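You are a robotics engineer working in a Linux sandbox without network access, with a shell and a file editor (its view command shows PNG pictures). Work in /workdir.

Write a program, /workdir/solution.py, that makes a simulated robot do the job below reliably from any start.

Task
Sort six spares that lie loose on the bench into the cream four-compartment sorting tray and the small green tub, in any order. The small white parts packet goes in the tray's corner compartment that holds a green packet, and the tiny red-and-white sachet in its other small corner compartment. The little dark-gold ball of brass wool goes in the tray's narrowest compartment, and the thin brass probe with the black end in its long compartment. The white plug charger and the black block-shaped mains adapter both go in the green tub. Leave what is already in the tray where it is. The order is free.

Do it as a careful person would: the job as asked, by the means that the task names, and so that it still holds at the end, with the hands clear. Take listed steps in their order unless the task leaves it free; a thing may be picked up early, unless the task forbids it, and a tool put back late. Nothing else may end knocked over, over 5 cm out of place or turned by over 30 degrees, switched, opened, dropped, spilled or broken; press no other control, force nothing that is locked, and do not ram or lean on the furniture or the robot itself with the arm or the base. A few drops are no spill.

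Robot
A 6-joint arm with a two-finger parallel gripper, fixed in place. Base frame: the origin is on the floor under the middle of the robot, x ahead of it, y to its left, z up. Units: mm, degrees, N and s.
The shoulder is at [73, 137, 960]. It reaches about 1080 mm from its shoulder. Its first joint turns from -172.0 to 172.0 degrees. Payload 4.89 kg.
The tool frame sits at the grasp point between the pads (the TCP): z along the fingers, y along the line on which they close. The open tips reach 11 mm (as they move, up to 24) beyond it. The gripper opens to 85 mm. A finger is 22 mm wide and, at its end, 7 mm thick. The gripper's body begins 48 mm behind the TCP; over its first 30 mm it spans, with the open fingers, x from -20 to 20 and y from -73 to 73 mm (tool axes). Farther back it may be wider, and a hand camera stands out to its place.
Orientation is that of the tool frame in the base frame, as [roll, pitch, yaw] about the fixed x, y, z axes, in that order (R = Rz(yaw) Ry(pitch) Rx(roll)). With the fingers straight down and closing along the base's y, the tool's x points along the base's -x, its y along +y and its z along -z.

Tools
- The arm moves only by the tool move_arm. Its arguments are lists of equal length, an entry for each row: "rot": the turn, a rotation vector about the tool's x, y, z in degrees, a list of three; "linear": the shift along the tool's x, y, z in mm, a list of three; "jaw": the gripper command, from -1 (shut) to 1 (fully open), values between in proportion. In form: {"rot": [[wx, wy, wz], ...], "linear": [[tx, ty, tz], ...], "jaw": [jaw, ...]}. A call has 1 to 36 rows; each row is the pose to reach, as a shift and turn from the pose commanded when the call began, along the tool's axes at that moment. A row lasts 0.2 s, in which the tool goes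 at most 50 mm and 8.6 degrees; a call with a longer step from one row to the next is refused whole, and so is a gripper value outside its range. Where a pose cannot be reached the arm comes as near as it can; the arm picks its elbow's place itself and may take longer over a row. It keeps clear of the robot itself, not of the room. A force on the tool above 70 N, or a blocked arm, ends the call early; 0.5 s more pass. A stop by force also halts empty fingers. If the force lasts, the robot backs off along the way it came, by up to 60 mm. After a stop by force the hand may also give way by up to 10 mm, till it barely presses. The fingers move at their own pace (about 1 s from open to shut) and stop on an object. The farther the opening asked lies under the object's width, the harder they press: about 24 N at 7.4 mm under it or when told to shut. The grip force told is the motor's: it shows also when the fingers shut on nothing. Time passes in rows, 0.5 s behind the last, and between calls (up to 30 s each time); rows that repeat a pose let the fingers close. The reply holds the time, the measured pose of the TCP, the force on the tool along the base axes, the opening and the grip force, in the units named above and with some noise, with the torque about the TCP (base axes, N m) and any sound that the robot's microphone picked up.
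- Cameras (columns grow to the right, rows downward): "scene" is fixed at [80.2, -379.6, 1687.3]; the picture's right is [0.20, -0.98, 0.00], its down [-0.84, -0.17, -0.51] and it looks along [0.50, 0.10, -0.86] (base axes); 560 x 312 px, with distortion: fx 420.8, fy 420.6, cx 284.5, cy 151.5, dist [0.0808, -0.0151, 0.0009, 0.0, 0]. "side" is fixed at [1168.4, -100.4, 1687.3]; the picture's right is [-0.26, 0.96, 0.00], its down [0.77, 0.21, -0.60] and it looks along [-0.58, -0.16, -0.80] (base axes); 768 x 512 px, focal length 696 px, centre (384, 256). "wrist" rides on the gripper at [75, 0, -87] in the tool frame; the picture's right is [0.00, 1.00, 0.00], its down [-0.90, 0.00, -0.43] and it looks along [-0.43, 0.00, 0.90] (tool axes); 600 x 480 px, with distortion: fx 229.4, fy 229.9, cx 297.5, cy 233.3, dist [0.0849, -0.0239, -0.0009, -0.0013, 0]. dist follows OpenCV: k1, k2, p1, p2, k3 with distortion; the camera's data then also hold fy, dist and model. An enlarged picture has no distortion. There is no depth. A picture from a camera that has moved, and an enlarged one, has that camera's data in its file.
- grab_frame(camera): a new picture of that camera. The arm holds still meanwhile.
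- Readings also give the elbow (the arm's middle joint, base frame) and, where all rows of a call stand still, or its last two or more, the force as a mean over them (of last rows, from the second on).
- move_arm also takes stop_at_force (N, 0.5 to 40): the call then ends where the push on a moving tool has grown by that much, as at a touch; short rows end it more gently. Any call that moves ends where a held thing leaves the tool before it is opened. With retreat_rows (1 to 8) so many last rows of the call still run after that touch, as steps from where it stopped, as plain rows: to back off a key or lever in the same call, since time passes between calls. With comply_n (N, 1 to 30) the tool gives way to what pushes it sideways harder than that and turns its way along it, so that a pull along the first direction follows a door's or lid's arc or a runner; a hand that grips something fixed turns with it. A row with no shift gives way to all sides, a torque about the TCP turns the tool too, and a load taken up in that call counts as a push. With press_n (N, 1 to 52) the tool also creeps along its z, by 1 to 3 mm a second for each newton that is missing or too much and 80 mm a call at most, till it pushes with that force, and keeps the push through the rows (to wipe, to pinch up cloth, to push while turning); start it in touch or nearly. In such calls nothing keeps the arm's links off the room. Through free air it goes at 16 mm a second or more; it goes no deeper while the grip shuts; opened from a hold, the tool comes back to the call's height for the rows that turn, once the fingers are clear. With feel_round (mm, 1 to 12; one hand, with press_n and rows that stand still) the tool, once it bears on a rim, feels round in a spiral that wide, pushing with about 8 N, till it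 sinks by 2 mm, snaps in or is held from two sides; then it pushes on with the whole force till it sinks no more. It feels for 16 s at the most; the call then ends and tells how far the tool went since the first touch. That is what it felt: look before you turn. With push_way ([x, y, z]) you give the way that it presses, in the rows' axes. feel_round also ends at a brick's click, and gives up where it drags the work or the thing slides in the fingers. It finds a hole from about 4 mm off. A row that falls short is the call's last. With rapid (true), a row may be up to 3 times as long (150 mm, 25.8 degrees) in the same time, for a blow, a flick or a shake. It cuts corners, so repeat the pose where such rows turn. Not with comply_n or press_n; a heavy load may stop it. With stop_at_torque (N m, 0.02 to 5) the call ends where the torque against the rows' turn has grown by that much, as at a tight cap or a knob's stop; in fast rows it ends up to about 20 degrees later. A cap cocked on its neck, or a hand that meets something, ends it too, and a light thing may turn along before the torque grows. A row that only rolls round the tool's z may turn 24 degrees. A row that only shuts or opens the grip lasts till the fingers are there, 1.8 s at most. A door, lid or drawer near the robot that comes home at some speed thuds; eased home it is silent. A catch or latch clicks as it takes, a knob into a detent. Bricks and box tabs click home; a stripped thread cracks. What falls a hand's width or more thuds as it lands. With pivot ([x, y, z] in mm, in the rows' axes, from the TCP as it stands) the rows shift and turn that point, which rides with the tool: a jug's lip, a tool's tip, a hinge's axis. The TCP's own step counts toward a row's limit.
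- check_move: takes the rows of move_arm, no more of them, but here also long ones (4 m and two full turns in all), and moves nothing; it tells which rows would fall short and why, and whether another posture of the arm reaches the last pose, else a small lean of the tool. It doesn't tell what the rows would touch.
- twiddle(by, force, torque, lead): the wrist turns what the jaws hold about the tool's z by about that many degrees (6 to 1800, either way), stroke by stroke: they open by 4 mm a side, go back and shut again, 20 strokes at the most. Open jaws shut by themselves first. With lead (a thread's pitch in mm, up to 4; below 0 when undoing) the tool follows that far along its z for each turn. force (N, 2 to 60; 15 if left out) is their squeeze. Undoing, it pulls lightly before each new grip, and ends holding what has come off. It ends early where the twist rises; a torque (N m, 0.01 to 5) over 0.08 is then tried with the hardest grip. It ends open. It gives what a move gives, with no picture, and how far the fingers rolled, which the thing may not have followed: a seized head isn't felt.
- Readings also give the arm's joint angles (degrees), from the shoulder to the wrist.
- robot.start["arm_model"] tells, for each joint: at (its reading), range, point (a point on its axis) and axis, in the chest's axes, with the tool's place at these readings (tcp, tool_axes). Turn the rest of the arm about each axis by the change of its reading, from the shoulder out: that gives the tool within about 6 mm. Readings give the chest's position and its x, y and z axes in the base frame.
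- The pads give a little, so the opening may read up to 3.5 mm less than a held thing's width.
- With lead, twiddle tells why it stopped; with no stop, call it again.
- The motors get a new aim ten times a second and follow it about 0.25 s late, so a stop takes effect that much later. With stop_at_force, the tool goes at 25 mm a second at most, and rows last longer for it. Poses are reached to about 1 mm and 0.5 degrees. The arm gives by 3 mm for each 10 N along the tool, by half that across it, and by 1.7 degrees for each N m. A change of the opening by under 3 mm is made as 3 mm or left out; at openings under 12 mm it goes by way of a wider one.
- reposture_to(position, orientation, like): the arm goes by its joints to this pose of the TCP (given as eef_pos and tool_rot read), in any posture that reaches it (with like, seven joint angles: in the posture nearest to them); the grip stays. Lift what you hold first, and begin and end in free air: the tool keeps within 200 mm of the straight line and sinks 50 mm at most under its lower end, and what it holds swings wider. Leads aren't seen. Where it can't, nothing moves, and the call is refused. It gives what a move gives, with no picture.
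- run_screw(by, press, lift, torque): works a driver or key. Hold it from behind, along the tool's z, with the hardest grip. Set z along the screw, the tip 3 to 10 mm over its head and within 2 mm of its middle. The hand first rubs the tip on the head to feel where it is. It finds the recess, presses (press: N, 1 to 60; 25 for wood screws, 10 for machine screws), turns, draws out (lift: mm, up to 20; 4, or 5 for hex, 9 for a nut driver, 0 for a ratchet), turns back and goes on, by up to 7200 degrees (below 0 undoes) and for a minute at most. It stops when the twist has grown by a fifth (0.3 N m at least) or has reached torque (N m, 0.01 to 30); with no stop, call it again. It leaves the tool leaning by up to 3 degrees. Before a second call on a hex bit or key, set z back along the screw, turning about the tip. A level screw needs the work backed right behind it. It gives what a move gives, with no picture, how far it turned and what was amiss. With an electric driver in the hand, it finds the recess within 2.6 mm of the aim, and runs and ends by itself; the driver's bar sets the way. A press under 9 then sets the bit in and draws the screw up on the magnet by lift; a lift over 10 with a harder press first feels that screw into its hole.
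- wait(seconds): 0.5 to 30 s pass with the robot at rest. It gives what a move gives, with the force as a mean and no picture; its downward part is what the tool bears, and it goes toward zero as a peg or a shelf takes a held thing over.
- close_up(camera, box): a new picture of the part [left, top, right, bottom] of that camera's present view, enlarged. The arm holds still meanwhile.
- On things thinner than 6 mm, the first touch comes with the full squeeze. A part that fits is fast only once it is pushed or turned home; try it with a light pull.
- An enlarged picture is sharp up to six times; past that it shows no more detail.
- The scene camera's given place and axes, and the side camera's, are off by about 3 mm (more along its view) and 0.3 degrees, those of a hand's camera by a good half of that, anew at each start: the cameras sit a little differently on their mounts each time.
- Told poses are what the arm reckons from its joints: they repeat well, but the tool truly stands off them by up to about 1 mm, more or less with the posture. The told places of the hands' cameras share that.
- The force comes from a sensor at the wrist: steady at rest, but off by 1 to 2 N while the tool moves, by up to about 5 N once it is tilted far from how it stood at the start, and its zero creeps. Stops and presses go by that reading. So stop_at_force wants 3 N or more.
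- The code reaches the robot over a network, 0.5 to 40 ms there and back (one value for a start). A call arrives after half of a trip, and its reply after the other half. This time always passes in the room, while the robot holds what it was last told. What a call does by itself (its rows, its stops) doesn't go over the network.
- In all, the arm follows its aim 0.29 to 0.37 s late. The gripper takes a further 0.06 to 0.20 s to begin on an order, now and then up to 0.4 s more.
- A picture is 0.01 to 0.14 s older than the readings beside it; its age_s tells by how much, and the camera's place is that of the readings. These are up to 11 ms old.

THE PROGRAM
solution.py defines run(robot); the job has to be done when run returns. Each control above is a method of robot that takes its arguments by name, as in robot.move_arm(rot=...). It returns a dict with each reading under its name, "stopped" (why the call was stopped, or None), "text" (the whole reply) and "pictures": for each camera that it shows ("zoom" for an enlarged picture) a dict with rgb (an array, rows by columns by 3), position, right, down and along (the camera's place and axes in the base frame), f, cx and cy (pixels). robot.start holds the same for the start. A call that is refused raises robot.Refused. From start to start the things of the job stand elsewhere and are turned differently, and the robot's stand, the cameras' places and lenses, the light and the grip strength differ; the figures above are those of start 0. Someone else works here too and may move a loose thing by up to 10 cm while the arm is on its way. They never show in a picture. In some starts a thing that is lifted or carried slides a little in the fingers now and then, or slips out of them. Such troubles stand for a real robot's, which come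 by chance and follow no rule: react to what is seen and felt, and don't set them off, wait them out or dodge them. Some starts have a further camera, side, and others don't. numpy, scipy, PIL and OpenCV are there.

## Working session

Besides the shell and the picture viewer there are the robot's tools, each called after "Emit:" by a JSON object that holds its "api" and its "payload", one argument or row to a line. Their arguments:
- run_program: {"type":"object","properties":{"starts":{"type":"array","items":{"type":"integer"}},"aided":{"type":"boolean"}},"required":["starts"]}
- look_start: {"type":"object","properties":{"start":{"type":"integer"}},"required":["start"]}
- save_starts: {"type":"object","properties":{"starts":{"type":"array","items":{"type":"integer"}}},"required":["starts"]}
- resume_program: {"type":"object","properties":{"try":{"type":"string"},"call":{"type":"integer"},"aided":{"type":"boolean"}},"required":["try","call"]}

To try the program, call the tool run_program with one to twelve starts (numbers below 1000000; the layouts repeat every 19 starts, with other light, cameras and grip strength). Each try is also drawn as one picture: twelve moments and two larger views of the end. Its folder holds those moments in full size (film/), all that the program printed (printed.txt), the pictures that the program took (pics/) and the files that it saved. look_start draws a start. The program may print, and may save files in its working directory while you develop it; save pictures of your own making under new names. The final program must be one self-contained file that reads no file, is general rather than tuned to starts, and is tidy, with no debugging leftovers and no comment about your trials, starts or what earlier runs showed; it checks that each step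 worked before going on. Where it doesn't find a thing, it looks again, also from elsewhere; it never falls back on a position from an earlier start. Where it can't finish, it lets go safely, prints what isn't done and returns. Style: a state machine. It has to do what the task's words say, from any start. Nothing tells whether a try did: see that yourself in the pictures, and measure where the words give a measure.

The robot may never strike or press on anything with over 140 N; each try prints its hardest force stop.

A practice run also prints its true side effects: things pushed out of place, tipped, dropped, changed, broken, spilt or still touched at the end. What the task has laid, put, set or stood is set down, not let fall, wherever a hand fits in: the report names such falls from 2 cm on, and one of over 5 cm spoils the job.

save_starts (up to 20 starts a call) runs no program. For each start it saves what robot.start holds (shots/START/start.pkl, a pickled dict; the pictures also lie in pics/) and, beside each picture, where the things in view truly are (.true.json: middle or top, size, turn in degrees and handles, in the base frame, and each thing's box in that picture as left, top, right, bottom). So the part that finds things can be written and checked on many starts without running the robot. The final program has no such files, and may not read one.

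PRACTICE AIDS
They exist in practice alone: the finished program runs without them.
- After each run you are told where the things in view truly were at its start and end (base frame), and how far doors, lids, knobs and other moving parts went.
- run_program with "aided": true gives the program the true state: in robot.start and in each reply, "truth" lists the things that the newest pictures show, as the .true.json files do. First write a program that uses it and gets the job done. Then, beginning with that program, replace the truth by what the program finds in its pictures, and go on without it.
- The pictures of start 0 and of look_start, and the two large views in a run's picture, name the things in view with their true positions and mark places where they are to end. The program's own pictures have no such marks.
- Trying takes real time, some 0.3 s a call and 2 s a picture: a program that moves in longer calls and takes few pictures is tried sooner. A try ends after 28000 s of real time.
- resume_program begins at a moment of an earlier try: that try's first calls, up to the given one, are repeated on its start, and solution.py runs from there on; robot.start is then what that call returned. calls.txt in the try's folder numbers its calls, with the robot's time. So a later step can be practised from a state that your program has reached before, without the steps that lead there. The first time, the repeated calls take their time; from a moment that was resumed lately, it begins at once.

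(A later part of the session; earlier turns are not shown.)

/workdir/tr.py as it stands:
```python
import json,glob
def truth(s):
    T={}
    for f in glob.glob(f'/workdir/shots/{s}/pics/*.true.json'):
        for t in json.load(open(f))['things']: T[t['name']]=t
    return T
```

```bash
cd /workdir; python3 -c "
from tr import truth
import numpy as np
names=sorted({n for s in range(19) for n in truth(s)})
print(names)
for s in range(19):
    T=truth(s)
    print(s,end=' ')
    for n in ['good parts tub','front middle compartment','plug charger','mains adapter','brass wool ball','brass probe','paste sachet','narrow parts packet']:
        t=T.get(n)
        if t: print(n.split()[-1][:4],*[int(v) for v in t.get('centre',t.get('top'))],'y%d'%t['yaw'],'t%s'%t.get('tilt',''),end=' | ')
    print()
seen=set()
for s in range(19):
    for n,t in truth(s).items():
        if n not in seen:
            seen.add(n); print(s,{k:v for k,v in t.items() if k!='box'})
"
```

```text
['SIM tray', 'antenna strip', 'bottom storage box front latch', 'brass probe', 'brass wool ball', 'charging board', 'front left compartment', 'front middle compartment', 'front right compartment', 'good parts tub', 'green tub', 'long back compartment', 'mains adapter', 'middle storage box front latch', 'narrow parts packet', 'paste sachet', 'plug charger', 'separator power switch', 'shield can', 'short parts packet', 'side key', 'temperature down key', 'temperature up key', 'top storage box front latch', 'vacuum button']
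0 tub 813 -106 770 y-135 t0 | comp 696 -500 752 y-144 t | char 569 -257 762 y151 t0 | adap 489 -175 763 y-136 t0 | ball 474 -274 760 y-133 t0 | prob 690 -209 754 y-135 t90 | sach 472 -337 752 y29 t0 | pack 402 -299 759 y-9 t0 | 
1 comp 731 -394 752 y-144 t | char 564 -75 762 y139 t0 | adap 699 43 763 y115 t0 | ball 682 -145 760 y91 t0 | prob 726 -103 754 y-135 t90 | sach 516 -112 752 y-18 t0 | pack 567 -184 759 y-49 t0 | 
2 tub 778 0 770 y-135 t0 | comp 661 -394 752 y-144 t | char 564 -182 762 y-145 t0 | adap 666 7 763 y-127 t0 | ball 448 -247 760 y167 t0 | prob 655 -103 754 y-135 t90 | sach 635 -204 752 y9 t0 | pack 465 -161 759 y31 t0 | 
3 tub 813 -35 770 y-135 t0 | comp 696 -429 752 y-144 t | char 564 -242 762 y70 t0 | adap 728 24 763 y-66 t0 | ball 644 -163 760 y140 t0 | prob 690 -138 754 y-135 t90 | sach 525 -79 752 y-35 t0 | pack 384 -248 759 y161 t0 | 
4 tub 849 -71 770 y-135 t0 | comp 731 -465 752 y-144 t | char 619 -337 762 y95 t0 | adap 807 -152 763 y128 t0 | ball 480 -281 760 y51 t0 | prob 726 -174 754 y-135 t90 | sach 695 -102 752 y-140 t0 | pack 638 -56 759 y74 t0 | 
5 tub 813 -35 770 y-135 t0 | comp 696 -429 752 y-144 t | char 564 -322 762 y-82 t0 | adap 701 -218 763 y162 t0 | ball 597 -228 760 y177 t0 | prob 690 -138 754 y-135 t90 | sach 465 -265 752 y87 t0 | pack 394 -233 759 y66 t0 | 
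6 comp 625 -429 752 y-144 t | char 396 -335 762 y-130 t0 | adap 521 -25 763 y169 t0 | ball 397 -261 760 y85 t0 | prob 619 -138 754 y-135 t90 | sach 624 -242 752 y-168 t0 | pack 443 -195 759 y168 t0 | 
7 comp 696 -429 752 y-144 t | char 661 -254 762 y-127 t0 | adap 656 -7 763 y-87 t0 | ball 490 -165 760 y10 t0 | prob 690 -138 754 y-135 t90 | sach 740 -95 752 y-171 t0 | pack 564 -105 759 y95 t0 | 
8 tub 849 -71 770 y-135 t0 | comp 731 -465 752 y-144 t | char 523 -344 762 y-100 t0 | adap 801 -2 763 y-16 t0 | ball 561 -439 760 y-15 t0 | prob 726 -174 754 y-135 t90 | sach 641 -223 752 y-120 t0 | pack 536 -165 759 y-41 t0 | 
9 comp 660 -465 752 y-144 t | char 516 -368 762 y-125 t0 | adap 733 75 763 y166 t0 | ball 528 -274 760 y-125 t0 | prob 655 -174 754 y-135 t90 | sach 737 -180 752 y180 t0 | pack 489 -117 759 y20 t0 | 
10 comp 696 -429 752 y-144 t | char 643 -170 762 y-76 t0 | adap 754 113 763 y162 t0 | ball 509 -382 760 y-97 t0 | prob 690 -138 754 y-135 t90 | sach 402 -252 752 y-77 t0 | pack 699 -235 759 y9 t0 | 
11 comp 696 -429 752 y-144 t | char 550 -56 762 y-21 t0 | adap 493 -125 763 y-124 t0 | ball 571 -330 760 y-22 t0 | prob 690 -138 754 y-135 t90 | sach 740 -134 752 y180 t0 | pack 397 -240 759 y-7 t0 | 
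12 comp 731 -394 752 y-144 t | char 614 2 762 y-174 t0 | adap 562 -81 763 y-19 t0 | ball 480 -117 760 y-56 t0 | prob 726 -103 754 y-135 t90 | sach 583 -295 752 y-18 t0 | pack 548 -172 759 y-90 t0 | 
13 comp 696 -429 752 y-144 t | char 414 -261 762 y114 t0 | adap 735 117 763 y131 t0 | ball 511 -325 760 y-77 t0 | prob 690 -138 754 y-135 t90 | sach 477 -146 752 y-117 t0 | pack 567 -129 759 y-22 t0 | 
14 comp 767 -429 752 y-144 t | char 573 -99 762 y-123 t0 | adap 672 -73 763 y86 t0 | ball 641 -288 760 y100 t0 | prob 761 -138 754 y-135 t90 | sach 671 -173 752 y29 t0 | pack 558 -268 759 y153 t0 | 
15 comp 696 -359 752 y-144 t | char 602 -121 762 y-117 t0 | adap 596 47 763 y-107 t0 | ball 681 -162 760 y-179 t0 | prob 690 -68 754 y-135 t90 | sach 679 -107 752 y139 t0 | pack 528 -32 759 y32 t0 | 
16 tub 849 0 770 y-135 t0 | comp 731 -394 752 y-144 t | char 605 -27 762 y27 t0 | adap 626 -175 763 y-75 t0 | ball 652 -249 760 y-96 t0 | prob 726 -103 754 y-135 t90 | sach 459 -151 752 y51 t0 | pack 520 -218 759 y-63 t0 | 
17 comp 696 -429 752 y-144 t | char 708 8 762 y-30 t0 | adap 592 -6 763 y-62 t0 | ball 454 -160 760 y-171 t0 | prob 690 -138 754 y-135 t90 | sach 583 -329 752 y38 t0 | pack 442 -247 759 y100 t0 | 
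18 comp 696 -429 752 y-144 t | char 597 -47 762 y42 t0 | adap 553 -117 763 y-85 t0 | ball 573 -253 760 y-63 t0 | prob 690 -138 754 y-135 t90 | sach 594 -334 752 y128 t0 | pack 410 -245 759 y-99 t0 | 
0 {'name': 'plug charger', 'centre': [569.0, -257.0, 762.0], 'size': [62.0, 36.0, 24.0], 'yaw': 151.0, 'tilt': 0, 'foot_top_z': [750.0, 774.0]}
0 {'name': 'green tub', 'top': [813.0, -106.0, 752.0], 'size': [84.0, 54.0], 'yaw': -135.0}
0 {'name': 'mains adapter', 'centre': [489.0, -175.0, 763.0], 'size': [50.0, 35.0, 26.0], 'yaw': -136.0, 'tilt': 0, 'foot_top_z': [750.0, 776.0]}
0 {'name': 'brass wool ball', 'centre': [474.0, -274.0, 760.0], 'size': [21.0, 21.0, 21.0], 'yaw': -133.0, 'tilt': 0, 'foot_top_z': [750.0, 771.0]}
0 {'name': 'front middle compartment', 'top': [696.0, -500.0, 752.0], 'size': [46.0, 103.0], 'yaw': -144.0}
0 {'name': 'brass probe', 'centre': [690.0, -209.0, 754.0], 'size': [8.0, 8.0, 88.0], 'yaw': -135.0, 'tilt': 90, 'foot_top_z': [748.0, 759.0]}
0 {'name': 'long back compartment', 'top': [755.0, -577.0, 752.0], 'size': [216.0, 71.0], 'yaw': -144.0}
0 {'name': 'paste sachet', 'centre': [472.0, -337.0, 752.0], 'size': [40.0, 16.0, 5.0], 'yaw': 29.0, 'tilt': 0, 'foot_top_z': [750.0, 755.0]}
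0 {'name': 'front left compartment', 'top': [753.0, -458.0, 752.0], 'size': [78.0, 103.0], 'yaw': -144.0}
0 {'name': 'narrow parts packet', 'centre': [402.0, -299.0, 759.0], 'size': [60.0, 36.0, 17.0], 'yaw': -9.0, 'tilt': 0, 'foot_top_z': [750.0, 767.0]}
0 {'name': 'front right compartment', 'top': [640.0, -541.0, 752.0], 'size': [74.0, 103.0], 'yaw': -144.0}
0 {'name': 'good parts tub', 'centre': [813.0, -106.0, 770.0], 'size': [107.0, 77.0, 40.0], 'yaw': -135.0, 'tilt': 0, 'foot_top_z': [750.0, 790.0]}
1 {'name': 'short parts packet', 'centre': [692.0, -457.0, 761.0], 'size': [60.0, 40.0, 17.0], 'yaw': -135.0, 'tilt': 0, 'foot_top_z': [752.0, 769.0]}
1 {'name': 'antenna strip', 'centre': [738.0, -372.0, 753.0], 'size': [42.0, 3.0, 2.0], 'yaw': -60.0, 'tilt': 0, 'foot_top_z': [752.0, 754.0]}
1 {'name': 'middle storage box front latch', 'centre': [600.0, -661.0, 906.0], 'handles': [[600.0, -661.0, 900.0]], 'moves': 'turns', 'axis': [0.69, -0.73, 0.0], 'pivot': [600.0, -661.0, 912.0], 'now': 0.0, 'shut_open': [0.0, 80.0]}
1 {'name': 'top storage box front latch', 'centre': [598.0, -681.0, 938.0], 'handles': [[598.0, -681.0, 932.0]], 'moves': 'turns', 'axis': [0.73, -0.69, 0.0], 'pivot': [598.0, -681.0, 944.0], 'now': 0.0, 'shut_open': [0.0, 80.0]}
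1 {'name': 'bottom storage box front latch', 'centre': [601.0, -648.0, 873.0], 'handles': [[601.0, -648.0, 867.0]], 'moves': 'turns', 'axis': [0.71, -0.71, 0.0], 'pivot': [601.0, -648.0, 880.0], 'now': 0.0, 'shut_open': [0.0, 80.0]}
5 {'name': 'charging board', 'centre': [848.0, -231.0, 753.0], 'size': [34.0, 23.0, 2.0], 'yaw': -102.0, 'tilt': 5, 'foot_top_z': [750.0, 755.0]}
5 {'name': 'shield can', 'centre': [858.0, -215.0, 757.0], 'size': [17.0, 13.0, 2.0], 'yaw': 175.0, 'tilt': 7, 'foot_top_z': [755.0, 759.0]}
6 {'name': 'temperature up key', 'centre': [410.0, -628.0, 802.0], 'handles': [[409.0, -626.0, 802.0]], 'moves': 'slides', 'axis': [0.71, -0.71, 0.0], 'now': -0.0, 'shut_open': [0.0, 2.0]}
6 {'name': 'separator power switch', 'centre': [390.0, -649.0, 796.0], 'handles': [[388.0, -646.0, 796.0]], 'moves': 'turns', 'axis': [0.0, 0.0, 1.0], 'pivot': [390.0, -649.0, 796.0], 'now': -12.0, 'shut_open': [-12.0, 12.0]}
6 {'name': 'temperature down key', 'centre': [410.0, -628.0, 786.0], 'handles': [[409.0, -626.0, 786.0]], 'moves': 'slides', 'axis': [0.71, -0.71, 0.0], 'now': -0.0, 'shut_open': [0.0, 2.0]}
7 {'name': 'vacuum button', 'centre': [437.0, -673.0, 796.0], 'handles': [[436.0, -672.0, 796.0]], 'moves': 'slides', 'axis': [0.71, -0.71, 0.0], 'now': -0.0, 'shut_open': [0.0, 2.0]}
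9 {'name': 'SIM tray', 'centre': [730.0, -401.0, 755.0], 'size': [30.0, 15.0, 2.0], 'yaw': -65.0, 'tilt': 13, 'foot_top_z': [752.0, 757.0]}
15 {'name': 'side key', 'centre': [711.0, -351.0, 755.0], 'size': [18.0, 3.0, 2.0], 'yaw': -83.0, 'tilt': 0, 'foot_top_z': [754.0, 756.0]}
```

```bash
mkdir -p /workdir/dev; cd /workdir; cat > dev/lib0.py <<'E'
import numpy as np, pickle, time
from scipy.spatial.transform import Rotation as Rot
DOWN=np.diag([-1.,1,-1])
def down(yaw,lean=None):
    R=Rot.from_euler('z',yaw,degrees=True).as_matrix()@DOWN
    if lean is not None: R=Rot.from_rotvec(lean,degrees=True).as_matrix()@R
    return R
class Arm:
    def __init__(s,robot):
        s.r=robot; s.last=robot.start; s.jaw=1.0
    @property
    def p(s): return np.array(s.last['eef_pos'],float)
    @property
    def R(s): return Rot.from_euler('xyz',s.last['tool_rot'],degrees=True).as_matrix()
    def go(s,p,R=None,gap=None,step=45,**kw):
        R=s.R if R is None else R
        if gap is not None: s.jaw=gap/42.5-1
        d=s.R.T@(np.array(p,float)-s.p); w=Rot.from_matrix(s.R.T@R).as_rotvec(degrees=True)
        n=int(max(1,np.ceil(np.linalg.norm(d)/step),np.ceil(np.linalg.norm(w)/8)))
        f=np.r_[np.arange(1,n+1)/n,1,1][:36]
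        s.last=s.r.move_arm(rot=(f[:,None]*w).tolist(),linear=(f[:,None]*d).tolist(),jaw=[s.jaw]*len(f),**kw)
        return s.last
E
cat dev/lib0.py > solution.py; cat >> solution.py <<'E'
def run(robot):
    a=Arm(robot); T={t['name']:t for t in robot.start['truth']}
    print(list(T)); log=[]
    def shot(tag,box=None):
        t0=time.time()
        r=robot.grab_frame(camera='wrist') if box is None else robot.close_up(camera='wrist',box=box)
        print(tag,list(r.keys()),{k:(v['rgb'].shape,v['f'],v['cx'],v['cy']) for k,v in r['pictures'].items()},time.time()-t0)
        log.append((tag,r)); return r
    def proj(P,c):
        d=np.array(P)-c['position']; return np.array([d@c['right'],d@c['down']])/(d@c['along'])*c['f']+[c['cx'],c['cy']]
    r=a.go([650,-250,1100],down(-25)); print(r['text'],list(r.get('pictures',{})))
    r=shot('survey'); print(r['text'])
    shot('survey_z',[150,30,450,270])
    tray=np.array(T['front middle compartment']['top'])+[10,-15,0]
    for name,P,h,half in [('tray',tray,130,130),('tub',T['good parts tub']['centre'],90,90)]+[(n,T[n]['centre'],70,60) for n in ['plug charger','mains adapter','brass wool ball','brass probe','paste sachet','narrow parts packet']]:
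        R=down(-54 if name=='tray' else -45)
        p=np.array([P[0],P[1],750+h])-R[:,0]*55
        a.go([a.p[0],a.p[1],max(a.p[2],880)]); r=a.go(p,R); print(name,p,r['text'])
        r=shot(name); u,v=proj(P,r['pictures']['wrist'])
        shot(name+'_z',[int(u-half*1.25),int(max(0,v-half)),int(u+half*1.25),int(max(0,v-half)+2*half)])
    # touch the bench with several openings
    P=np.array(T['front middle compartment']['top'])[:2]+[-10,170]
    a.go([P[0],P[1],880],down(-45))
    for g in (85,70,55,40,25,12,0):
        a.go([P[0],P[1],790],gap=g); a.go(a.p); r=a.go([P[0],P[1],750],stop_at_force=4,step=2)
        print(g,r['text'],r['stopped']); r=robot.wait(seconds=0.5); a.last=r; print('  ',r['eef_pos'],r['ft_force'],r['finger_gap'])
    a.go([P[0],P[1],880])
    print(robot.check_move(rot=[[0,0,0]],linear=[[-300,0,0]],jaw=[1]))
    pickle.dump(log,open('log.pkl','wb'))
E
```

```text
(no output)
```

Emit:
{"api": "run_program", "payload": {
  "starts": [0],
  "aided": true
}}

```text
start 0: the program ran to its end; ended at 82 s after 66 calls; force stops 0; side effects: none; picture: runs/002_start0/film.png
truly, at the start (base frame, mm): plug charger middle [569.0, -257.0, 762.0], turned 151.0 degrees; green tub top [813.0, -106.0, 752.0], turned -135.0 degrees; mains adapter middle [489.0, -175.0, 763.0], turned -136.0 degrees; brass wool ball middle [474.0, -274.0, 760.0], turned -133.0 degrees; front middle compartment top [696.0, -500.0, 752.0], turned -144.0 degrees; brass probe middle [690.0, -209.0, 754.0], turned -135.0 degrees; long back compartment top [755.0, -577.0, 752.0], turned -144.0 degrees; paste sachet middle [472.0, -337.0, 752.0], turned 29.0 degrees; front left compartment top [753.0, -458.0, 752.0], turned -144.0 degrees;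 narrow parts packet middle [402.0, -299.0, 759.0], turned -9.0 degrees; front right compartment top [640.0, -541.0, 752.0], turned -144.0 degrees; good parts tub middle [813.0, -106.0, 770.0], turned -135.0 degrees
truly, at the end (base frame, mm): plug charger middle [569.0, -257.0, 762.0], turned 151.0 degrees; green tub top [813.0, -106.0, 752.0], turned -135.0 degrees; mains adapter middle [489.0, -175.0, 763.0], turned -136.0 degrees; brass wool ball middle [474.0, -274.0, 760.0], turned -133.0 degrees; front middle compartment top [696.0, -500.0, 752.0], turned -144.0 degrees; brass probe middle [690.0, -209.0, 754.0], turned -135.0 degrees; long back compartment top [755.0, -577.0, 752.0], turned -144.0 degrees; paste sachet middle [472.0, -337.0, 752.0], turned 29.0 degrees; front left compartment top [753.0, -458.0, 752.0], turned -144.0 degrees; narrow parts packet middle [402.0, -299.0, 759.0], turned -9.0 degrees; front right compartment top [640.0, -541.0, 752.0], turned -144.0 degrees; side key middle [733.0, -428.0, 753.0], turned -122.0 degrees; SIM tray middle [754.0, -429.0, 755.0], turned -65.0 degrees; charging board middle [812.0, -339.0, 755.0], turned -135.0 degrees; charging board middle [805.0, -381.0, 752.0], turned -119.0 degrees; SIM tray middle [765.0, -436.0, 755.0], turned -65.0 degrees
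truly, parts that move: front carton flap turns from 0 (shut) to 190 (open) degrees: 172 at the start, 172 to 172 on the way, 172 at the end; carton lid turns from 0 (shut) to 200 (open) degrees: 187.2 at the start, 187.2 to 187.2 on the way, 187.2 at the end
 773.6] [-0.1, 1.1, 0.4] 0.0
{'stopped': None, 'text': 'would fall short: row 1 (row 1: joint 3 at its end (1 is at the shoulder); short by 89.0 mm and 0.0 degrees; no clear posture reaches the last pose from here)', 'would fall short': 'row 1 (row 1: joint 3 at its end (1 is at the shoulder); short by 89.0 mm and 0.0 degrees; no clear posture reaches the last pose from here)', 'truth': [{'name': 'plug charger', 'centre': [569.0, -257.0, 762.0], 'size': [62.0, 36.0, 24.0], 'yaw': 151.0, 'tilt': 0, 'foot_top_z': [750.0, 774.0]}, {'name': 'green tub', 'top': [813.0, -106.0, 752.0], 'size': [84.0, 54.0], 'yaw': -135.0}, {'name': 'mains adapter', 'centre': [489.0, -175.0, 763.0], 'size': [50.0, 35.0, 26.0], 'yaw': -136.0, 'tilt': 0, 'foot_top_z': [750.0, 776.0]}, {'name': 'brass wool ball', 'centre': [474.0, -274.0, 760.0], 'size': [21.0, 21.0, 21.0], 'yaw': -133.0, 'tilt': 0, 'foot_top_z': [750.0, 771.0]}, {'name': 'front middle compartment', 'top': [696.0, -500.0, 752.0], 'size': [46.0, 103.0], 'yaw': -144.0}, {'name': 'brass probe', 'centre': [690.0, -209.0, 754.0], 'size': [8.0, 8.0, 88.0], 'yaw': -135.0, 'tilt': 90, 'foot_top_z': [748.0, 759.0]}, {'name': 'long back compartment', 'top': [755.0, -577.0, 752.0], 'size': [216.0, 71.0], 'yaw': -144.0}, {'name': 'paste sachet', 'centre': [472.0, -337.0, 752.0], 'size': [40.0, 16.0, 5.0], 'yaw': 29.0, 'tilt': 0, 'foot_top_z': [750.0, 755.0]}, {'name': 'front left compartment', 'top': [753.0, -458.0, 752.0], 'size': [78.0, 103.0], 'yaw': -144.0}, {'name': 'narrow parts packet',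 'centre': [402.0, -299.0, 759.0], 'size': [60.0, 36.0, 17.0], 'yaw': -9.0, 'tilt': 0, 'foot_top_z': [750.0, 767.0]}, {'name': 'front right compartment', 'top': [640.0, -541.0, 752.0], 'size': [74.0, 103.0], 'yaw': -144.0}, {'name': 'SIM tray', 'centre': [754.0, -429.0, 755.0], 'size': [30.0, 15.0, 2.0], 'yaw': -65.0, 'tilt': 13, 'foot_top_z': [752.0, 757.0]}, {'name': 'charging board', 'centre': [812.0, -339.0, 755.0], 'size': [44.0, 23.0, 2.0], 'yaw': -135.0, 'tilt': 5, 'foot_top_z': [752.0, 758.0]}, {'name': 'charging board', 'centre': [805.0, -381.0, 752.0], 'size': [34.0, 23.0, 2.0], 'yaw': -119.0, 'tilt': 4, 'foot_top_z': [750.0, 755.0]}, {'name': 'SIM tray', 'centre': [765.0, -436.0, 755.0], 'size': [30.0, 15.0, 2.0], 'yaw': -65.0, 'tilt': 13, 'foot_top_z': [752.0, 757.0]}, {'name': 'charging board', 'centre': [813.0, -377.0, 757.0], 'size': [28.0, 17.0, 2.0], 'yaw': -46.0, 'tilt': 4, 'foot_top_z': [755.0, 759.0]}], 'pictures': {}}
```

```bash
cd /workdir; ls runs/002_start0 runs/002_start0/pics | head -70 | tr '\n' ' '; grep -v -E "^(chest|elbow|moment|finger_force|truth)" runs/002_start0/printed.txt | cut -c1-330 | head -150 | grep -v "^ft_f"; head -20 runs/002_start0/calls.txt | cut -c1-200
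```

```text
runs/002_start0: calls.txt film film.png log.pkl pics printed.txt solution.py  runs/002_start0/pics: 000_scene.json 000_scene.png 000_side.json 000_side.png 000_wrist.json 000_wrist.png 002_wrist.json 002_wrist.png 003_zoom.json 003_zoom.png 007_wrist.json 007_wrist.png 008_zoom.json 008_zoom.png 011_wrist.json 011_wrist.png 012_zoom.json 012_zoom.png 016_wrist.json 016_wrist.png 017_zoom.json 017_zoom.png 021_wrist.json 021_wrist.png 022_zoom.json 022_zoom.png 025_wrist.json 025_wrist.png 026_zoom.json 026_zoom.png 030_wrist.json 030_wrist.png 031_zoom.json 031_zoom.png 034_wrist.json 034_wrist.png 035_zoom.json 035_zoom.png 039_wrist.json 039_wrist.png 040_zoom.json 040_zoom.png ['plug charger', 'green tub', 'mains adapter', 'brass wool ball', 'front middle compartment', 'brass probe', 'long back compartment', 'paste sachet', 'front left compartment', 'narrow parts packet', 'front right compartment', 'good parts tub']
clock: 2.7
eef_pos: [649.5, -249.9, 1099.6]
tool_rot: [-179.9, 0.2, 155.2]
mean force: [0.31, -0.07, 0.02]
finger_gap: 85.1
joint angles: [-35.0, 18.4, 0.0, 74.8, 93.4, 90.0, -10.3]
joints allow a turn about the tool's z of: [180.0, -160.0]
survey ['stopped', 'text', 'taken', 'truth', 'pictures'] {'wrist': ((480, 600, 3), 229.4, 297.5, 233.3)} 2.2076315879821777
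taken
survey_z ['stopped', 'text', '2.06 times; it has an f, cx and cy of its own', 'truth', 'pictures'] {'zoom': ((479, 600, 3), 473.2, 294.4, 400.8)} 1.4307401180267334
tray [ 738.32818888 -559.49593469  880.        ] clock: 6.8
eef_pos: [736.8, -559.5, 879.1]
tool_rot: [-179.7, -0.1, 125.8]
mean force: [-0.04, -0.06, 0.33]
finger_gap: 85.1
joint angles: [-48.3, 62.8, 0.0, 32.0, 94.7, 90.3, 5.9]
joints allow a turn about the tool's z of: [170.0, -180.0]
tray ['stopped', 'text', 'taken', 'truth', 'pictures'] {'wrist': ((480, 600, 3), 229.4, 297.5, 233.3)} 2.962810754776001
tray_z ['stopped', 'text', '1.91 times; it has an f, cx and cy of its own', 'truth', 'pictures'] {'zoom': ((479, 600, 3), 438.9, 295.7, 388.1)} 1.4247875213623047
tub [ 851.89087297 -144.89087297  840.        ] clock: 11.2
eef_pos: [852.6, -144.6, 842.5]
tool_rot: [179.8, -0.1, 134.9]
mean force: [0.35, 0.51, -0.3]
finger_gap: 85.1
joint angles: [-20.0, 50.8, 0.0, 60.7, 111.6, 89.8, 25.2]
joints allow a turn about the tool's z of: [150.0, -200.0]
tub ['stopped', 'text', 'taken', 'truth', 'pictures'] {'wrist': ((480, 600, 3), 229.4, 297.5, 233.3)} 1.4676473140716553
tub_z ['stopped', 'text', '2.72 times; it has an f, cx and cy of its own', 'truth', 'pictures'] {'zoom': ((479, 600, 3), 623.0, 301.9, 437.8)} 1.1274158954620361
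plug charger [ 607.89087297 -295.89087297  820.        ] clock: 15.0
eef_pos: [608.2, -296.8, 819.8]
tool_rot: [179.8, -0.1, 134.9]
mean force: [-0.75, 0.52, 0.08]
finger_gap: 85.1
joint angles: [-40.9, 30.9, 0.0, 101.2, 132.1, 89.8, 4.2]
joints allow a turn about the tool's z of: [170.0, -180.0]
plug charger ['stopped', 'text', 'taken', 'truth', 'pictures'] {'wrist': ((480, 600, 3), 229.4, 297.5, 233.3)} 1.4064955711364746
plug charger_z ['stopped', 'text', '4.04 times; it has an f, cx and cy of its own', 'truth', 'pictures'] {'zoom': ((479, 600, 3), 925.9, 297.7, 531.2)} 0.8988509178161621
mains adapter [ 527.89087297 -213.89087297  820.        ] clock: 18.1
eef_pos: [527.2, -214.5, 820.3]
tool_rot: [-179.9, 0.4, 135.4]
mean force: [0.14, 0.85, 0.08]
finger_gap: 85.1
joint angles: [-39.7, 19.5, 0.0, 120.3, 140.1, 90.1, 4.9]
joints allow a turn about the tool's z of: [170.0, -180.0]
mains adapter ['stopped', 'text', 'taken', 'truth', 'pictures'] {'wrist': ((480, 600, 3), 229.4, 297.5, 233.3)} 1.8849539756774902
mains adapter_z ['stopped', 'text', '4.04 times; it has an f, cx and cy of its own', 'truth', 'pictures'] {'zoom': ((479, 600, 3), 925.9, 289.8, 527.4)} 0.8407080173492432
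brass wool ball [ 512.89087297 -312.89087297  820.        ] clock: 21.3
eef_pos: [512.9, -312.4, 819.1]
tool_rot: [-180.0, 0.1, 134.8]
mean force: [0.59, -0.39, -0.09]
finger_gap: 85.1
joint angles: [-48.7, 23.4, 0.0, 114.2, 137.6, 90.0, -3.5]
joints allow a turn about the tool's z of: [170.0, -170.0]
brass wool ball ['stopped', 'text', 'taken', 'truth', 'pictures'] {'wrist': ((480, 600, 3), 229.4, 297.5, 233.3)} 1.6296782493591309
brass wool ball_z ['stopped', 'text', '4.04 times; it has an f, cx and cy of its own', 'truth', 'pictures'] {'zoom': ((479, 600, 3), 925.9, 301.5, 527.2)} 1.2507915496826172
brass probe [ 728.89087297 -247.89087297  820.        ] clock: 25.1
eef_pos: [728.7, -246.6, 818.9]
tool_rot: [-179.9, -0.2, 135.2]
mean force: [0.93, 0.78, -0.19]
finger_gap: 85.1
joint angles: [-31.1, 40.7, 0.0, 83.7, 124.2, 90.0, 13.8]
joints allow a turn about the tool's z of: [160.0, -180.0]
brass probe ['stopped', 'text', 'taken', 'truth', 'pictures'] {'wrist': ((480, 600, 3), 229.4, 297.5, 233.3)} 2.222791910171509
brass probe_z ['stopped', 'text', '4.04 times; it has an f, cx and cy of its own', 'truth', 'pictures'] {'zoom': ((479, 600, 3), 925.9, 301.5, 523.5)} 1.110356330871582
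paste sachet [ 510.89087297 -375.89087297  820.        ] clock: 28.8
eef_pos: [510.7, -376.1, 819.8]
tool_rot: [180.0, -0.1, 135.2]
mean force: [-0.24, 0.14, -0.2]
finger_gap: 85.1
joint angles: [-53.0, 27.2, 0.0, 107.6, 134.6, 90.1, -8.2]
joints allow a turn about the tool's z of: [180.0, -160.0]
paste sachet ['stopped', 'text', 'taken', 'truth', 'pictures'] {'wrist': ((480, 600, 3), 229.4, 297.5, 233.3)} 1.5933513641357422
paste sachet_z ['stopped', 'text', '4.04 times; it has an f, cx and cy of its own', 'truth', 'pictures'] {'zoom': ((479, 600, 3), 925.9, 293.6, 538.9)} 1.207103967666626
narrow parts packet [ 440.89087297 -337.89087297  820.        ] clock: 32.0
eef_pos: [441.5, -337.6, 820.2]
tool_rot: [179.8, 0.0, 134.9]
mean force: [-0.31, 0.49, 0.05]
finger_gap: 85.1
joint angles: [-56.8, 19.0, 0.0, 120.8, 139.8, 89.8, -11.7]
joints allow a turn about the tool's z of: [180.0, -160.0]
narrow parts packet ['stopped', 'text', 'taken', 'truth', 'pictures'] {'wrist': ((480, 600, 3), 229.4, 297.5, 233.3)} 1.5672643184661865
narrow parts packet_z ['stopped', 'text', '4.04 times; it has an f, cx and cy of its own', 'truth', 'pictures'] {'zoom': ((479, 600, 3), 926.4, 305.4, 531.4)} 1.1425449848175049
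85 clock: 41.0
eef_pos: [685.4, -330.3, 760.7]
tool_rot: [179.9, 0.0, 134.9]
finger_gap: 85.1
joint angles: [-38.8, 44.9, 0.0, 86.4, 131.2, 89.9, 6.3]
joints allow a turn about the tool's z of: [160.0, -180.0]
stopped in row 18: the force on the tool changed by as much as was asked; the commanded pose now lies on the row's line, as far along as the tool got stopped in row 18: the force on the tool changed by as much as was asked; the commanded pose now lies on the row's line, as far along as the tool got
   [685.4, -330.4, 760.7] [0.2, 0.6, 0.4] 85.1
70 clock: 48.0
eef_pos: [686.2, -330.0, 766.0]
tool_rot: [179.9, 0.0, 134.8]
finger_gap: 70.3
joint angles: [-38.7, 44.5, 0.0, 86.2, 130.6, 89.9, 6.5]
joints allow a turn about the tool's z of: [160.0, -180.0]
stopped in row 14: the force on the tool changed by as much as was asked; the commanded pose now lies on the row's line, as far along as the tool got stopped in row 14: the force on the tool changed by as much as was asked; the commanded pose now lies on the row's line, as far along as the tool got
   [686.2, -330.0, 766.0] [0.2, 0.6, 0.6] 70.3
55 clock: 54.5
eef_pos: [686.1, -329.9, 769.7]
tool_rot: [179.9, 0.0, 134.8]
finger_gap: 55.1
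joint angles: [-38.7, 44.1, 0.0, 86.1, 130.2, 89.9, 6.4]
joints allow a turn about the tool's z of: [160.0, -180.0]
stopped in row 13: the force on the tool changed by as much as was asked; the commanded pose now lies on the row's line, as far along as the tool got stopped in row 13: the force on the tool changed by as much as was asked; the commanded pose now lies on the row's line, as far along as the tool got
   [686.1, -329.9, 769.8] [0.3, -0.1, 0.1] 55.1
40 clock: 60.9
eef_pos: [685.7, -329.8, 772.2]
tool_rot: [179.9, 0.0, 134.8]
finger_gap: 40.3
joint angles: [-38.8, 43.9, 0.0, 86.2, 130.0, 89.9, 6.4]
joints allow a turn about the tool's z of: [160.0, -180.0]
stopped in row 12: the force on the tool changed by as much as was asked; the commanded pose now lies on the row's line, as far along as the tool got stopped in row 12: the force on the tool changed by as much as was asked; the commanded pose now lies on the row's line, as far along as the tool got
   [685.7, -329.9, 772.3] [0.7, 0.9, 0.3] 40.3
25 clock: 67.0
eef_pos: [686.4, -330.0, 773.6]
tool_rot: [179.9, 0.0, 134.8]
finger_gap: 25.7
joint angles: [-38.7, 43.8, 0.0, 86.0, 129.8, 89.9, 6.4]
joints allow a turn about the tool's z of: [160.0, -180.0]
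stopped in row 10: the force on the tool changed by as much as was asked; the commanded pose now lies on the row's line, as far along as the tool got stopped in row 10: the force on the tool changed by as much as was asked; the commanded pose now lies on the row's line, as far along as the tool got
   [686.4, -330.0, 773.6] [0.4, 0.9, 0.8] 25.7
12 clock: 73.1
eef_pos: [685.5, -329.9, 773.9]
tool_rot: [179.9, 0.0, 134.8]
finger_gap: 12.5
joint angles: [-38.8, 43.7, 0.0, 86.1, 129.8, 89.9, 6.4]
joints allow a turn about the tool's z of: [160.0, -180.0]
stopped in row 10: the force on the tool changed by as much as was asked; the commanded pose now lies on the row's line, as far along as the tool got stopped in row 10: the force on the tool changed by as much as was asked; the commanded pose now lies on the row's line, as far along as the tool got
   [685.5, -329.9, 773.9] [0.4, 0.6, 0.2] 12.5
0 clock: 79.3
eef_pos: [686.2, -330.0, 773.6]
tool_rot: [179.9, 0.0, 134.8]
1 2.7 s move_arm
2 2.7 s grab_frame
3 2.7 s close_up
4 4.0 s move_arm
5 6.8 s move_arm
6 6.9 s grab_frame
7 6.9 s close_up
8 8.2 s move_arm
9 11.2 s move_arm
10 11.2 s grab_frame
11 11.2 s close_up
12 12.5 s move_arm
13 15.0 s move_arm
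14 15.0 s grab_frame
15 15.0 s close_up
16 16.5 s move_arm
17 18.1 s move_arm
18 18.1 s grab_frame
19 18.2 s close_up
20 19.6 s move_arm
```

```bash
cd /workdir; cat > dev/mont.py <<'E'
import cv2,numpy as np,sys
def mont(ims,n,out,size=None,labels=None):
    ims=[cv2.imread(i) if isinstance(i,str) else i for i in ims]
    w,h=size or ims[0].shape[1::-1]
    res=[]
    for k,i in enumerate(ims):
        if i.ndim==2: i=cv2.cvtColor(i,cv2.COLOR_GRAY2BGR)
        s=min(w/i.shape[1],h/i.shape[0]); j=cv2.resize(i,(int(i.shape[1]*s),int(i.shape[0]*s)),interpolation=cv2.INTER_AREA if s<1 else cv2.INTER_LINEAR)
        c=np.zeros((h,w,3),np.uint8); c[:j.shape[0],:j.shape[1]]=j
        if labels: cv2.putText(c,str(labels[k]),(3,14),0,0.45,(0,255,255),1)
        res.append(c)
    while len(res)%n: res.append(np.zeros((h,w,3),np.uint8))
    cv2.imwrite(out,np.vstack([np.hstack(res[i:i+n]) for i in range(0,len(res),n)]))
if __name__=='__main__': mont(sys.argv[3:],int(sys.argv[1]),sys.argv[2])
E
P=runs/002_start0/pics; python3 dev/mont.py 3 /tmp/a.png $P/002_wrist.png $P/008_zoom.png $P/012_zoom.png $P/017_zoom.png $P/022_zoom.png $P/026_zoom.png $P/031_zoom.png $P/035_zoom.png $P/040_zoom.png; cat $P/017_zoom.json; cat $P/016_wrist.json
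```

```text
{"position": [554.5, -244.2, 907.6], "right": [0.7093, 0.7049, 0.0049], "down": [0.635, -0.6418, 0.43], "along": [0.3063, -0.3018, -0.9028], "f": 925.9, "cx": 297.7, "cy": 531.2, "age_s": 0.101}{"position": [554.5, -244.2, 907.6], "right": [0.7093, 0.7049, 0.005], "down": [0.635, -0.6419, 0.43], "along": [0.3063, -0.3017, -0.9028], "f": 229.4, "cx": 297.5, "cy": 233.3, "fy": 229.9, "dist": [0.0849, -0.0239, -0.0009, -0.0013, 0], "model": "radial", "age_s": 0.105}
```

View /tmp/a.png

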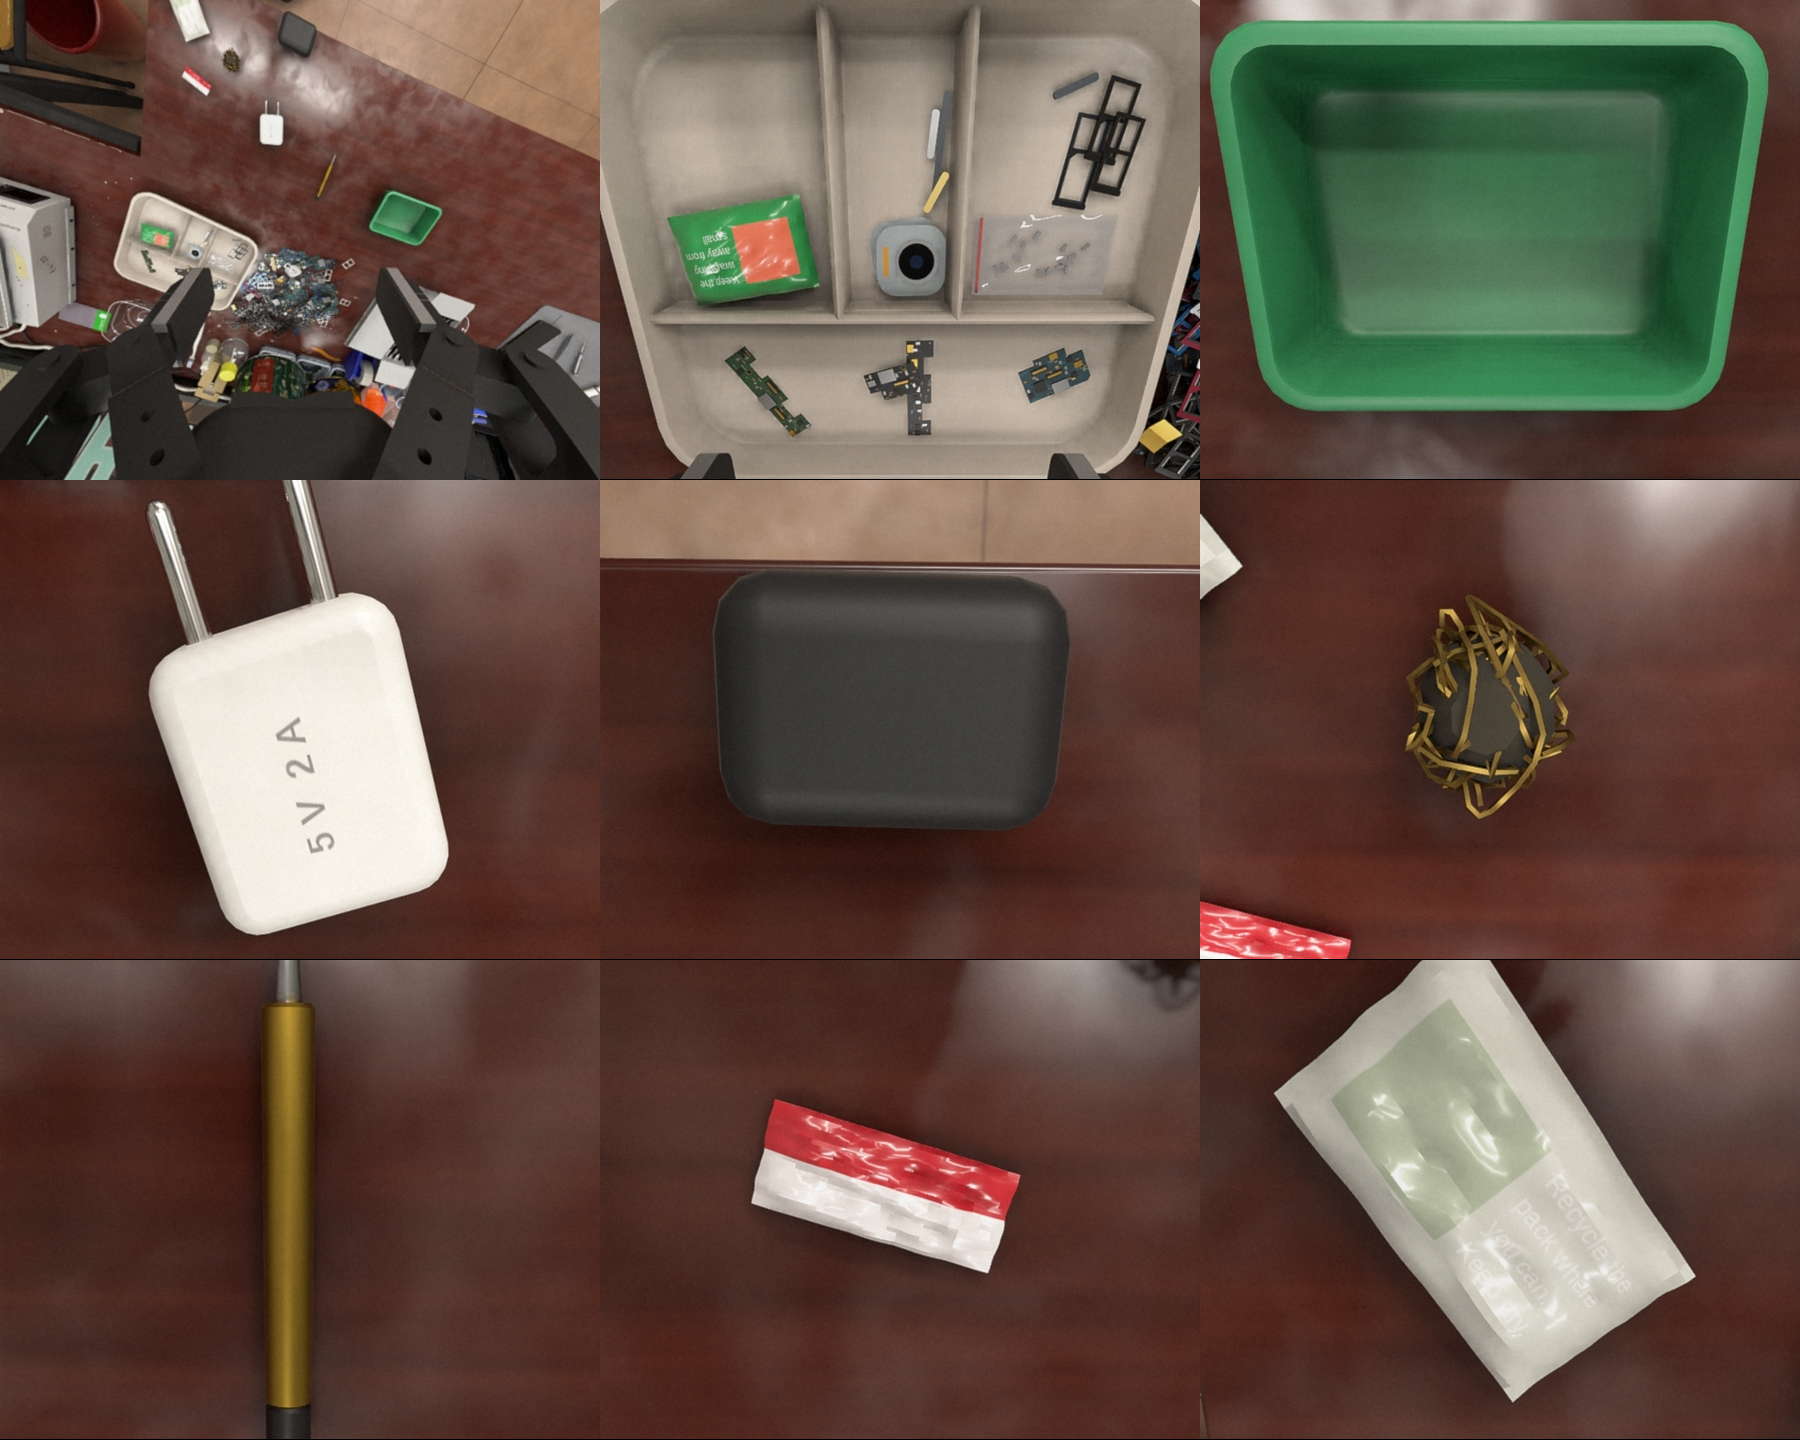

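```bash
cd /workdir
cat > dev/arm.py <<'E'
import numpy as np, cv2, pickle
from scipy.spatial.transform import Rotation as Rot
BENCH=750.0
DOWN=np.diag([-1.,1,-1])
def unit(deg):
    return np.array([np.cos(np.radians(deg)),np.sin(np.radians(deg))])
def wrap(a,period=360.): return (a+period/2)%period-period/2
def attitude(yaw,lean=(0,0)):
    return (Rot.from_rotvec([lean[1],-lean[0],0],degrees=True)*Rot.from_euler('z',yaw,degrees=True)).as_matrix()@DOWN
class Arm:
    def __init__(s,robot):
        s.r=robot; s.last=robot.start; s.jaw=1.0
    @property
    def p(s): return np.array(s.last['eef_pos'],float)
    @property
    def R(s): return Rot.from_euler('xyz',s.last['tool_rot'],degrees=True).as_matrix()
    def angles(s):
        R=s.R; z=R[:,2]; t=np.degrees(np.arccos(np.clip(-z[2],-1,1))); lean=z[:2]/max(np.hypot(*z[:2]),1e-9)*t
        M=attitude(0,lean).T@R; yaw=-np.degrees(np.arctan2(M[1,0],M[0,0]))
        q=s.last['joint angles']; ref=q[0]-q[6]
        return ref+wrap(yaw-ref),lean
    def go(s,p,yaw=None,lean=(0,0),gap=None,step=45,**kw):
        y0,l0=s.angles(); yaw=y0 if yaw is None else yaw; p0=s.p; p=np.array(p,float); lean=np.array(lean,float)
        if gap is not None: s.jaw=gap/42.5-1
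        n=int(max(1,np.ceil(np.linalg.norm(p-p0)/step),np.ceil((abs(yaw-y0)+np.linalg.norm(lean-l0))/7.5)))
        fs=np.arange(1,n+1)/n; per=20 if abs(yaw-y0)>150 else 34
        for k in range(0,n,per):
            f=list(fs[k:k+per]); f+=[f[-1]]*2; R0,P0=s.R,s.p
            s.last=s.r.move_arm(rot=[Rot.from_matrix(R0.T@attitude(y0+t*(yaw-y0),l0+t*(lean-l0))).as_rotvec(degrees=True).tolist() for t in f],
              linear=[(R0.T@(p0+t*(p-p0)-P0)).tolist() for t in f],jaw=[s.jaw]*len(f),**kw)
            if s.last['stopped']: break
        return s.last
E
cat dev/arm.py > solution.py; cat >> solution.py <<'E'
def run(robot):
    a=Arm(robot); T={t['name']:t for t in robot.start['truth']}; log=[]
    def shot(tag,box=None,cam='wrist'):
        r=robot.grab_frame(camera=cam) if box is None else robot.close_up(camera=cam,box=box)
        T.update({t['name']:t for t in r['truth']})
        log.append(dict(tag=tag,pic=list(r['pictures'].values())[0],truth=dict(T),pose=(a.p,a.R))); return r
    def over(xy,h,yaw,**k): return a.go([*(np.array(xy[:2])+75*unit(yaw)),BENCH+h],yaw,**k)
    c=robot.start['pictures']['scene']; aim=(c['position']+c['along']*(BENCH-c['position'][2])/c['along'][2])[:2]
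    b=np.degrees(np.arctan2(aim[1],aim[0]))
    a.go([a.p[0],a.p[1],1060])
    for r,t in ((-90,-110),(-90,110),(70,110),(70,-110)):
        over(aim+r*unit(b)+t*unit(b+90),300,b); shot('survey')
    Z=[150,0,450,240]
    P=np.array(T['front middle compartment']['top'][:2])+35*unit(-54)
    over(P-50*unit(-54),190,-54); shot('tray'); shot('tray_z',[120,0,480,264])
    over(P-20*unit(-54),170,36); shot('tray2'); shot('tray2_z',[120,0,480,264])
    P=(T.get('good parts tub') or T['green tub']); P=P.get('centre') or P['top']
    over(P,110,45); shot('tub',Z); over(P,110,-45); shot('tub',Z)
    for n in ['plug charger','mains adapter','brass probe','brass wool ball','paste sachet','narrow parts packet']:
        P=np.array(T[n]['centre'][:2]); y=b+wrap(T[n]['yaw']-b,180)
        over(P,90,y); shot(n,Z)
        over(P+[25,30],90,b); shot(n,Z)
    pickle.dump(log,open('log.pkl','wb'))
E
```

```text
(no output)
```

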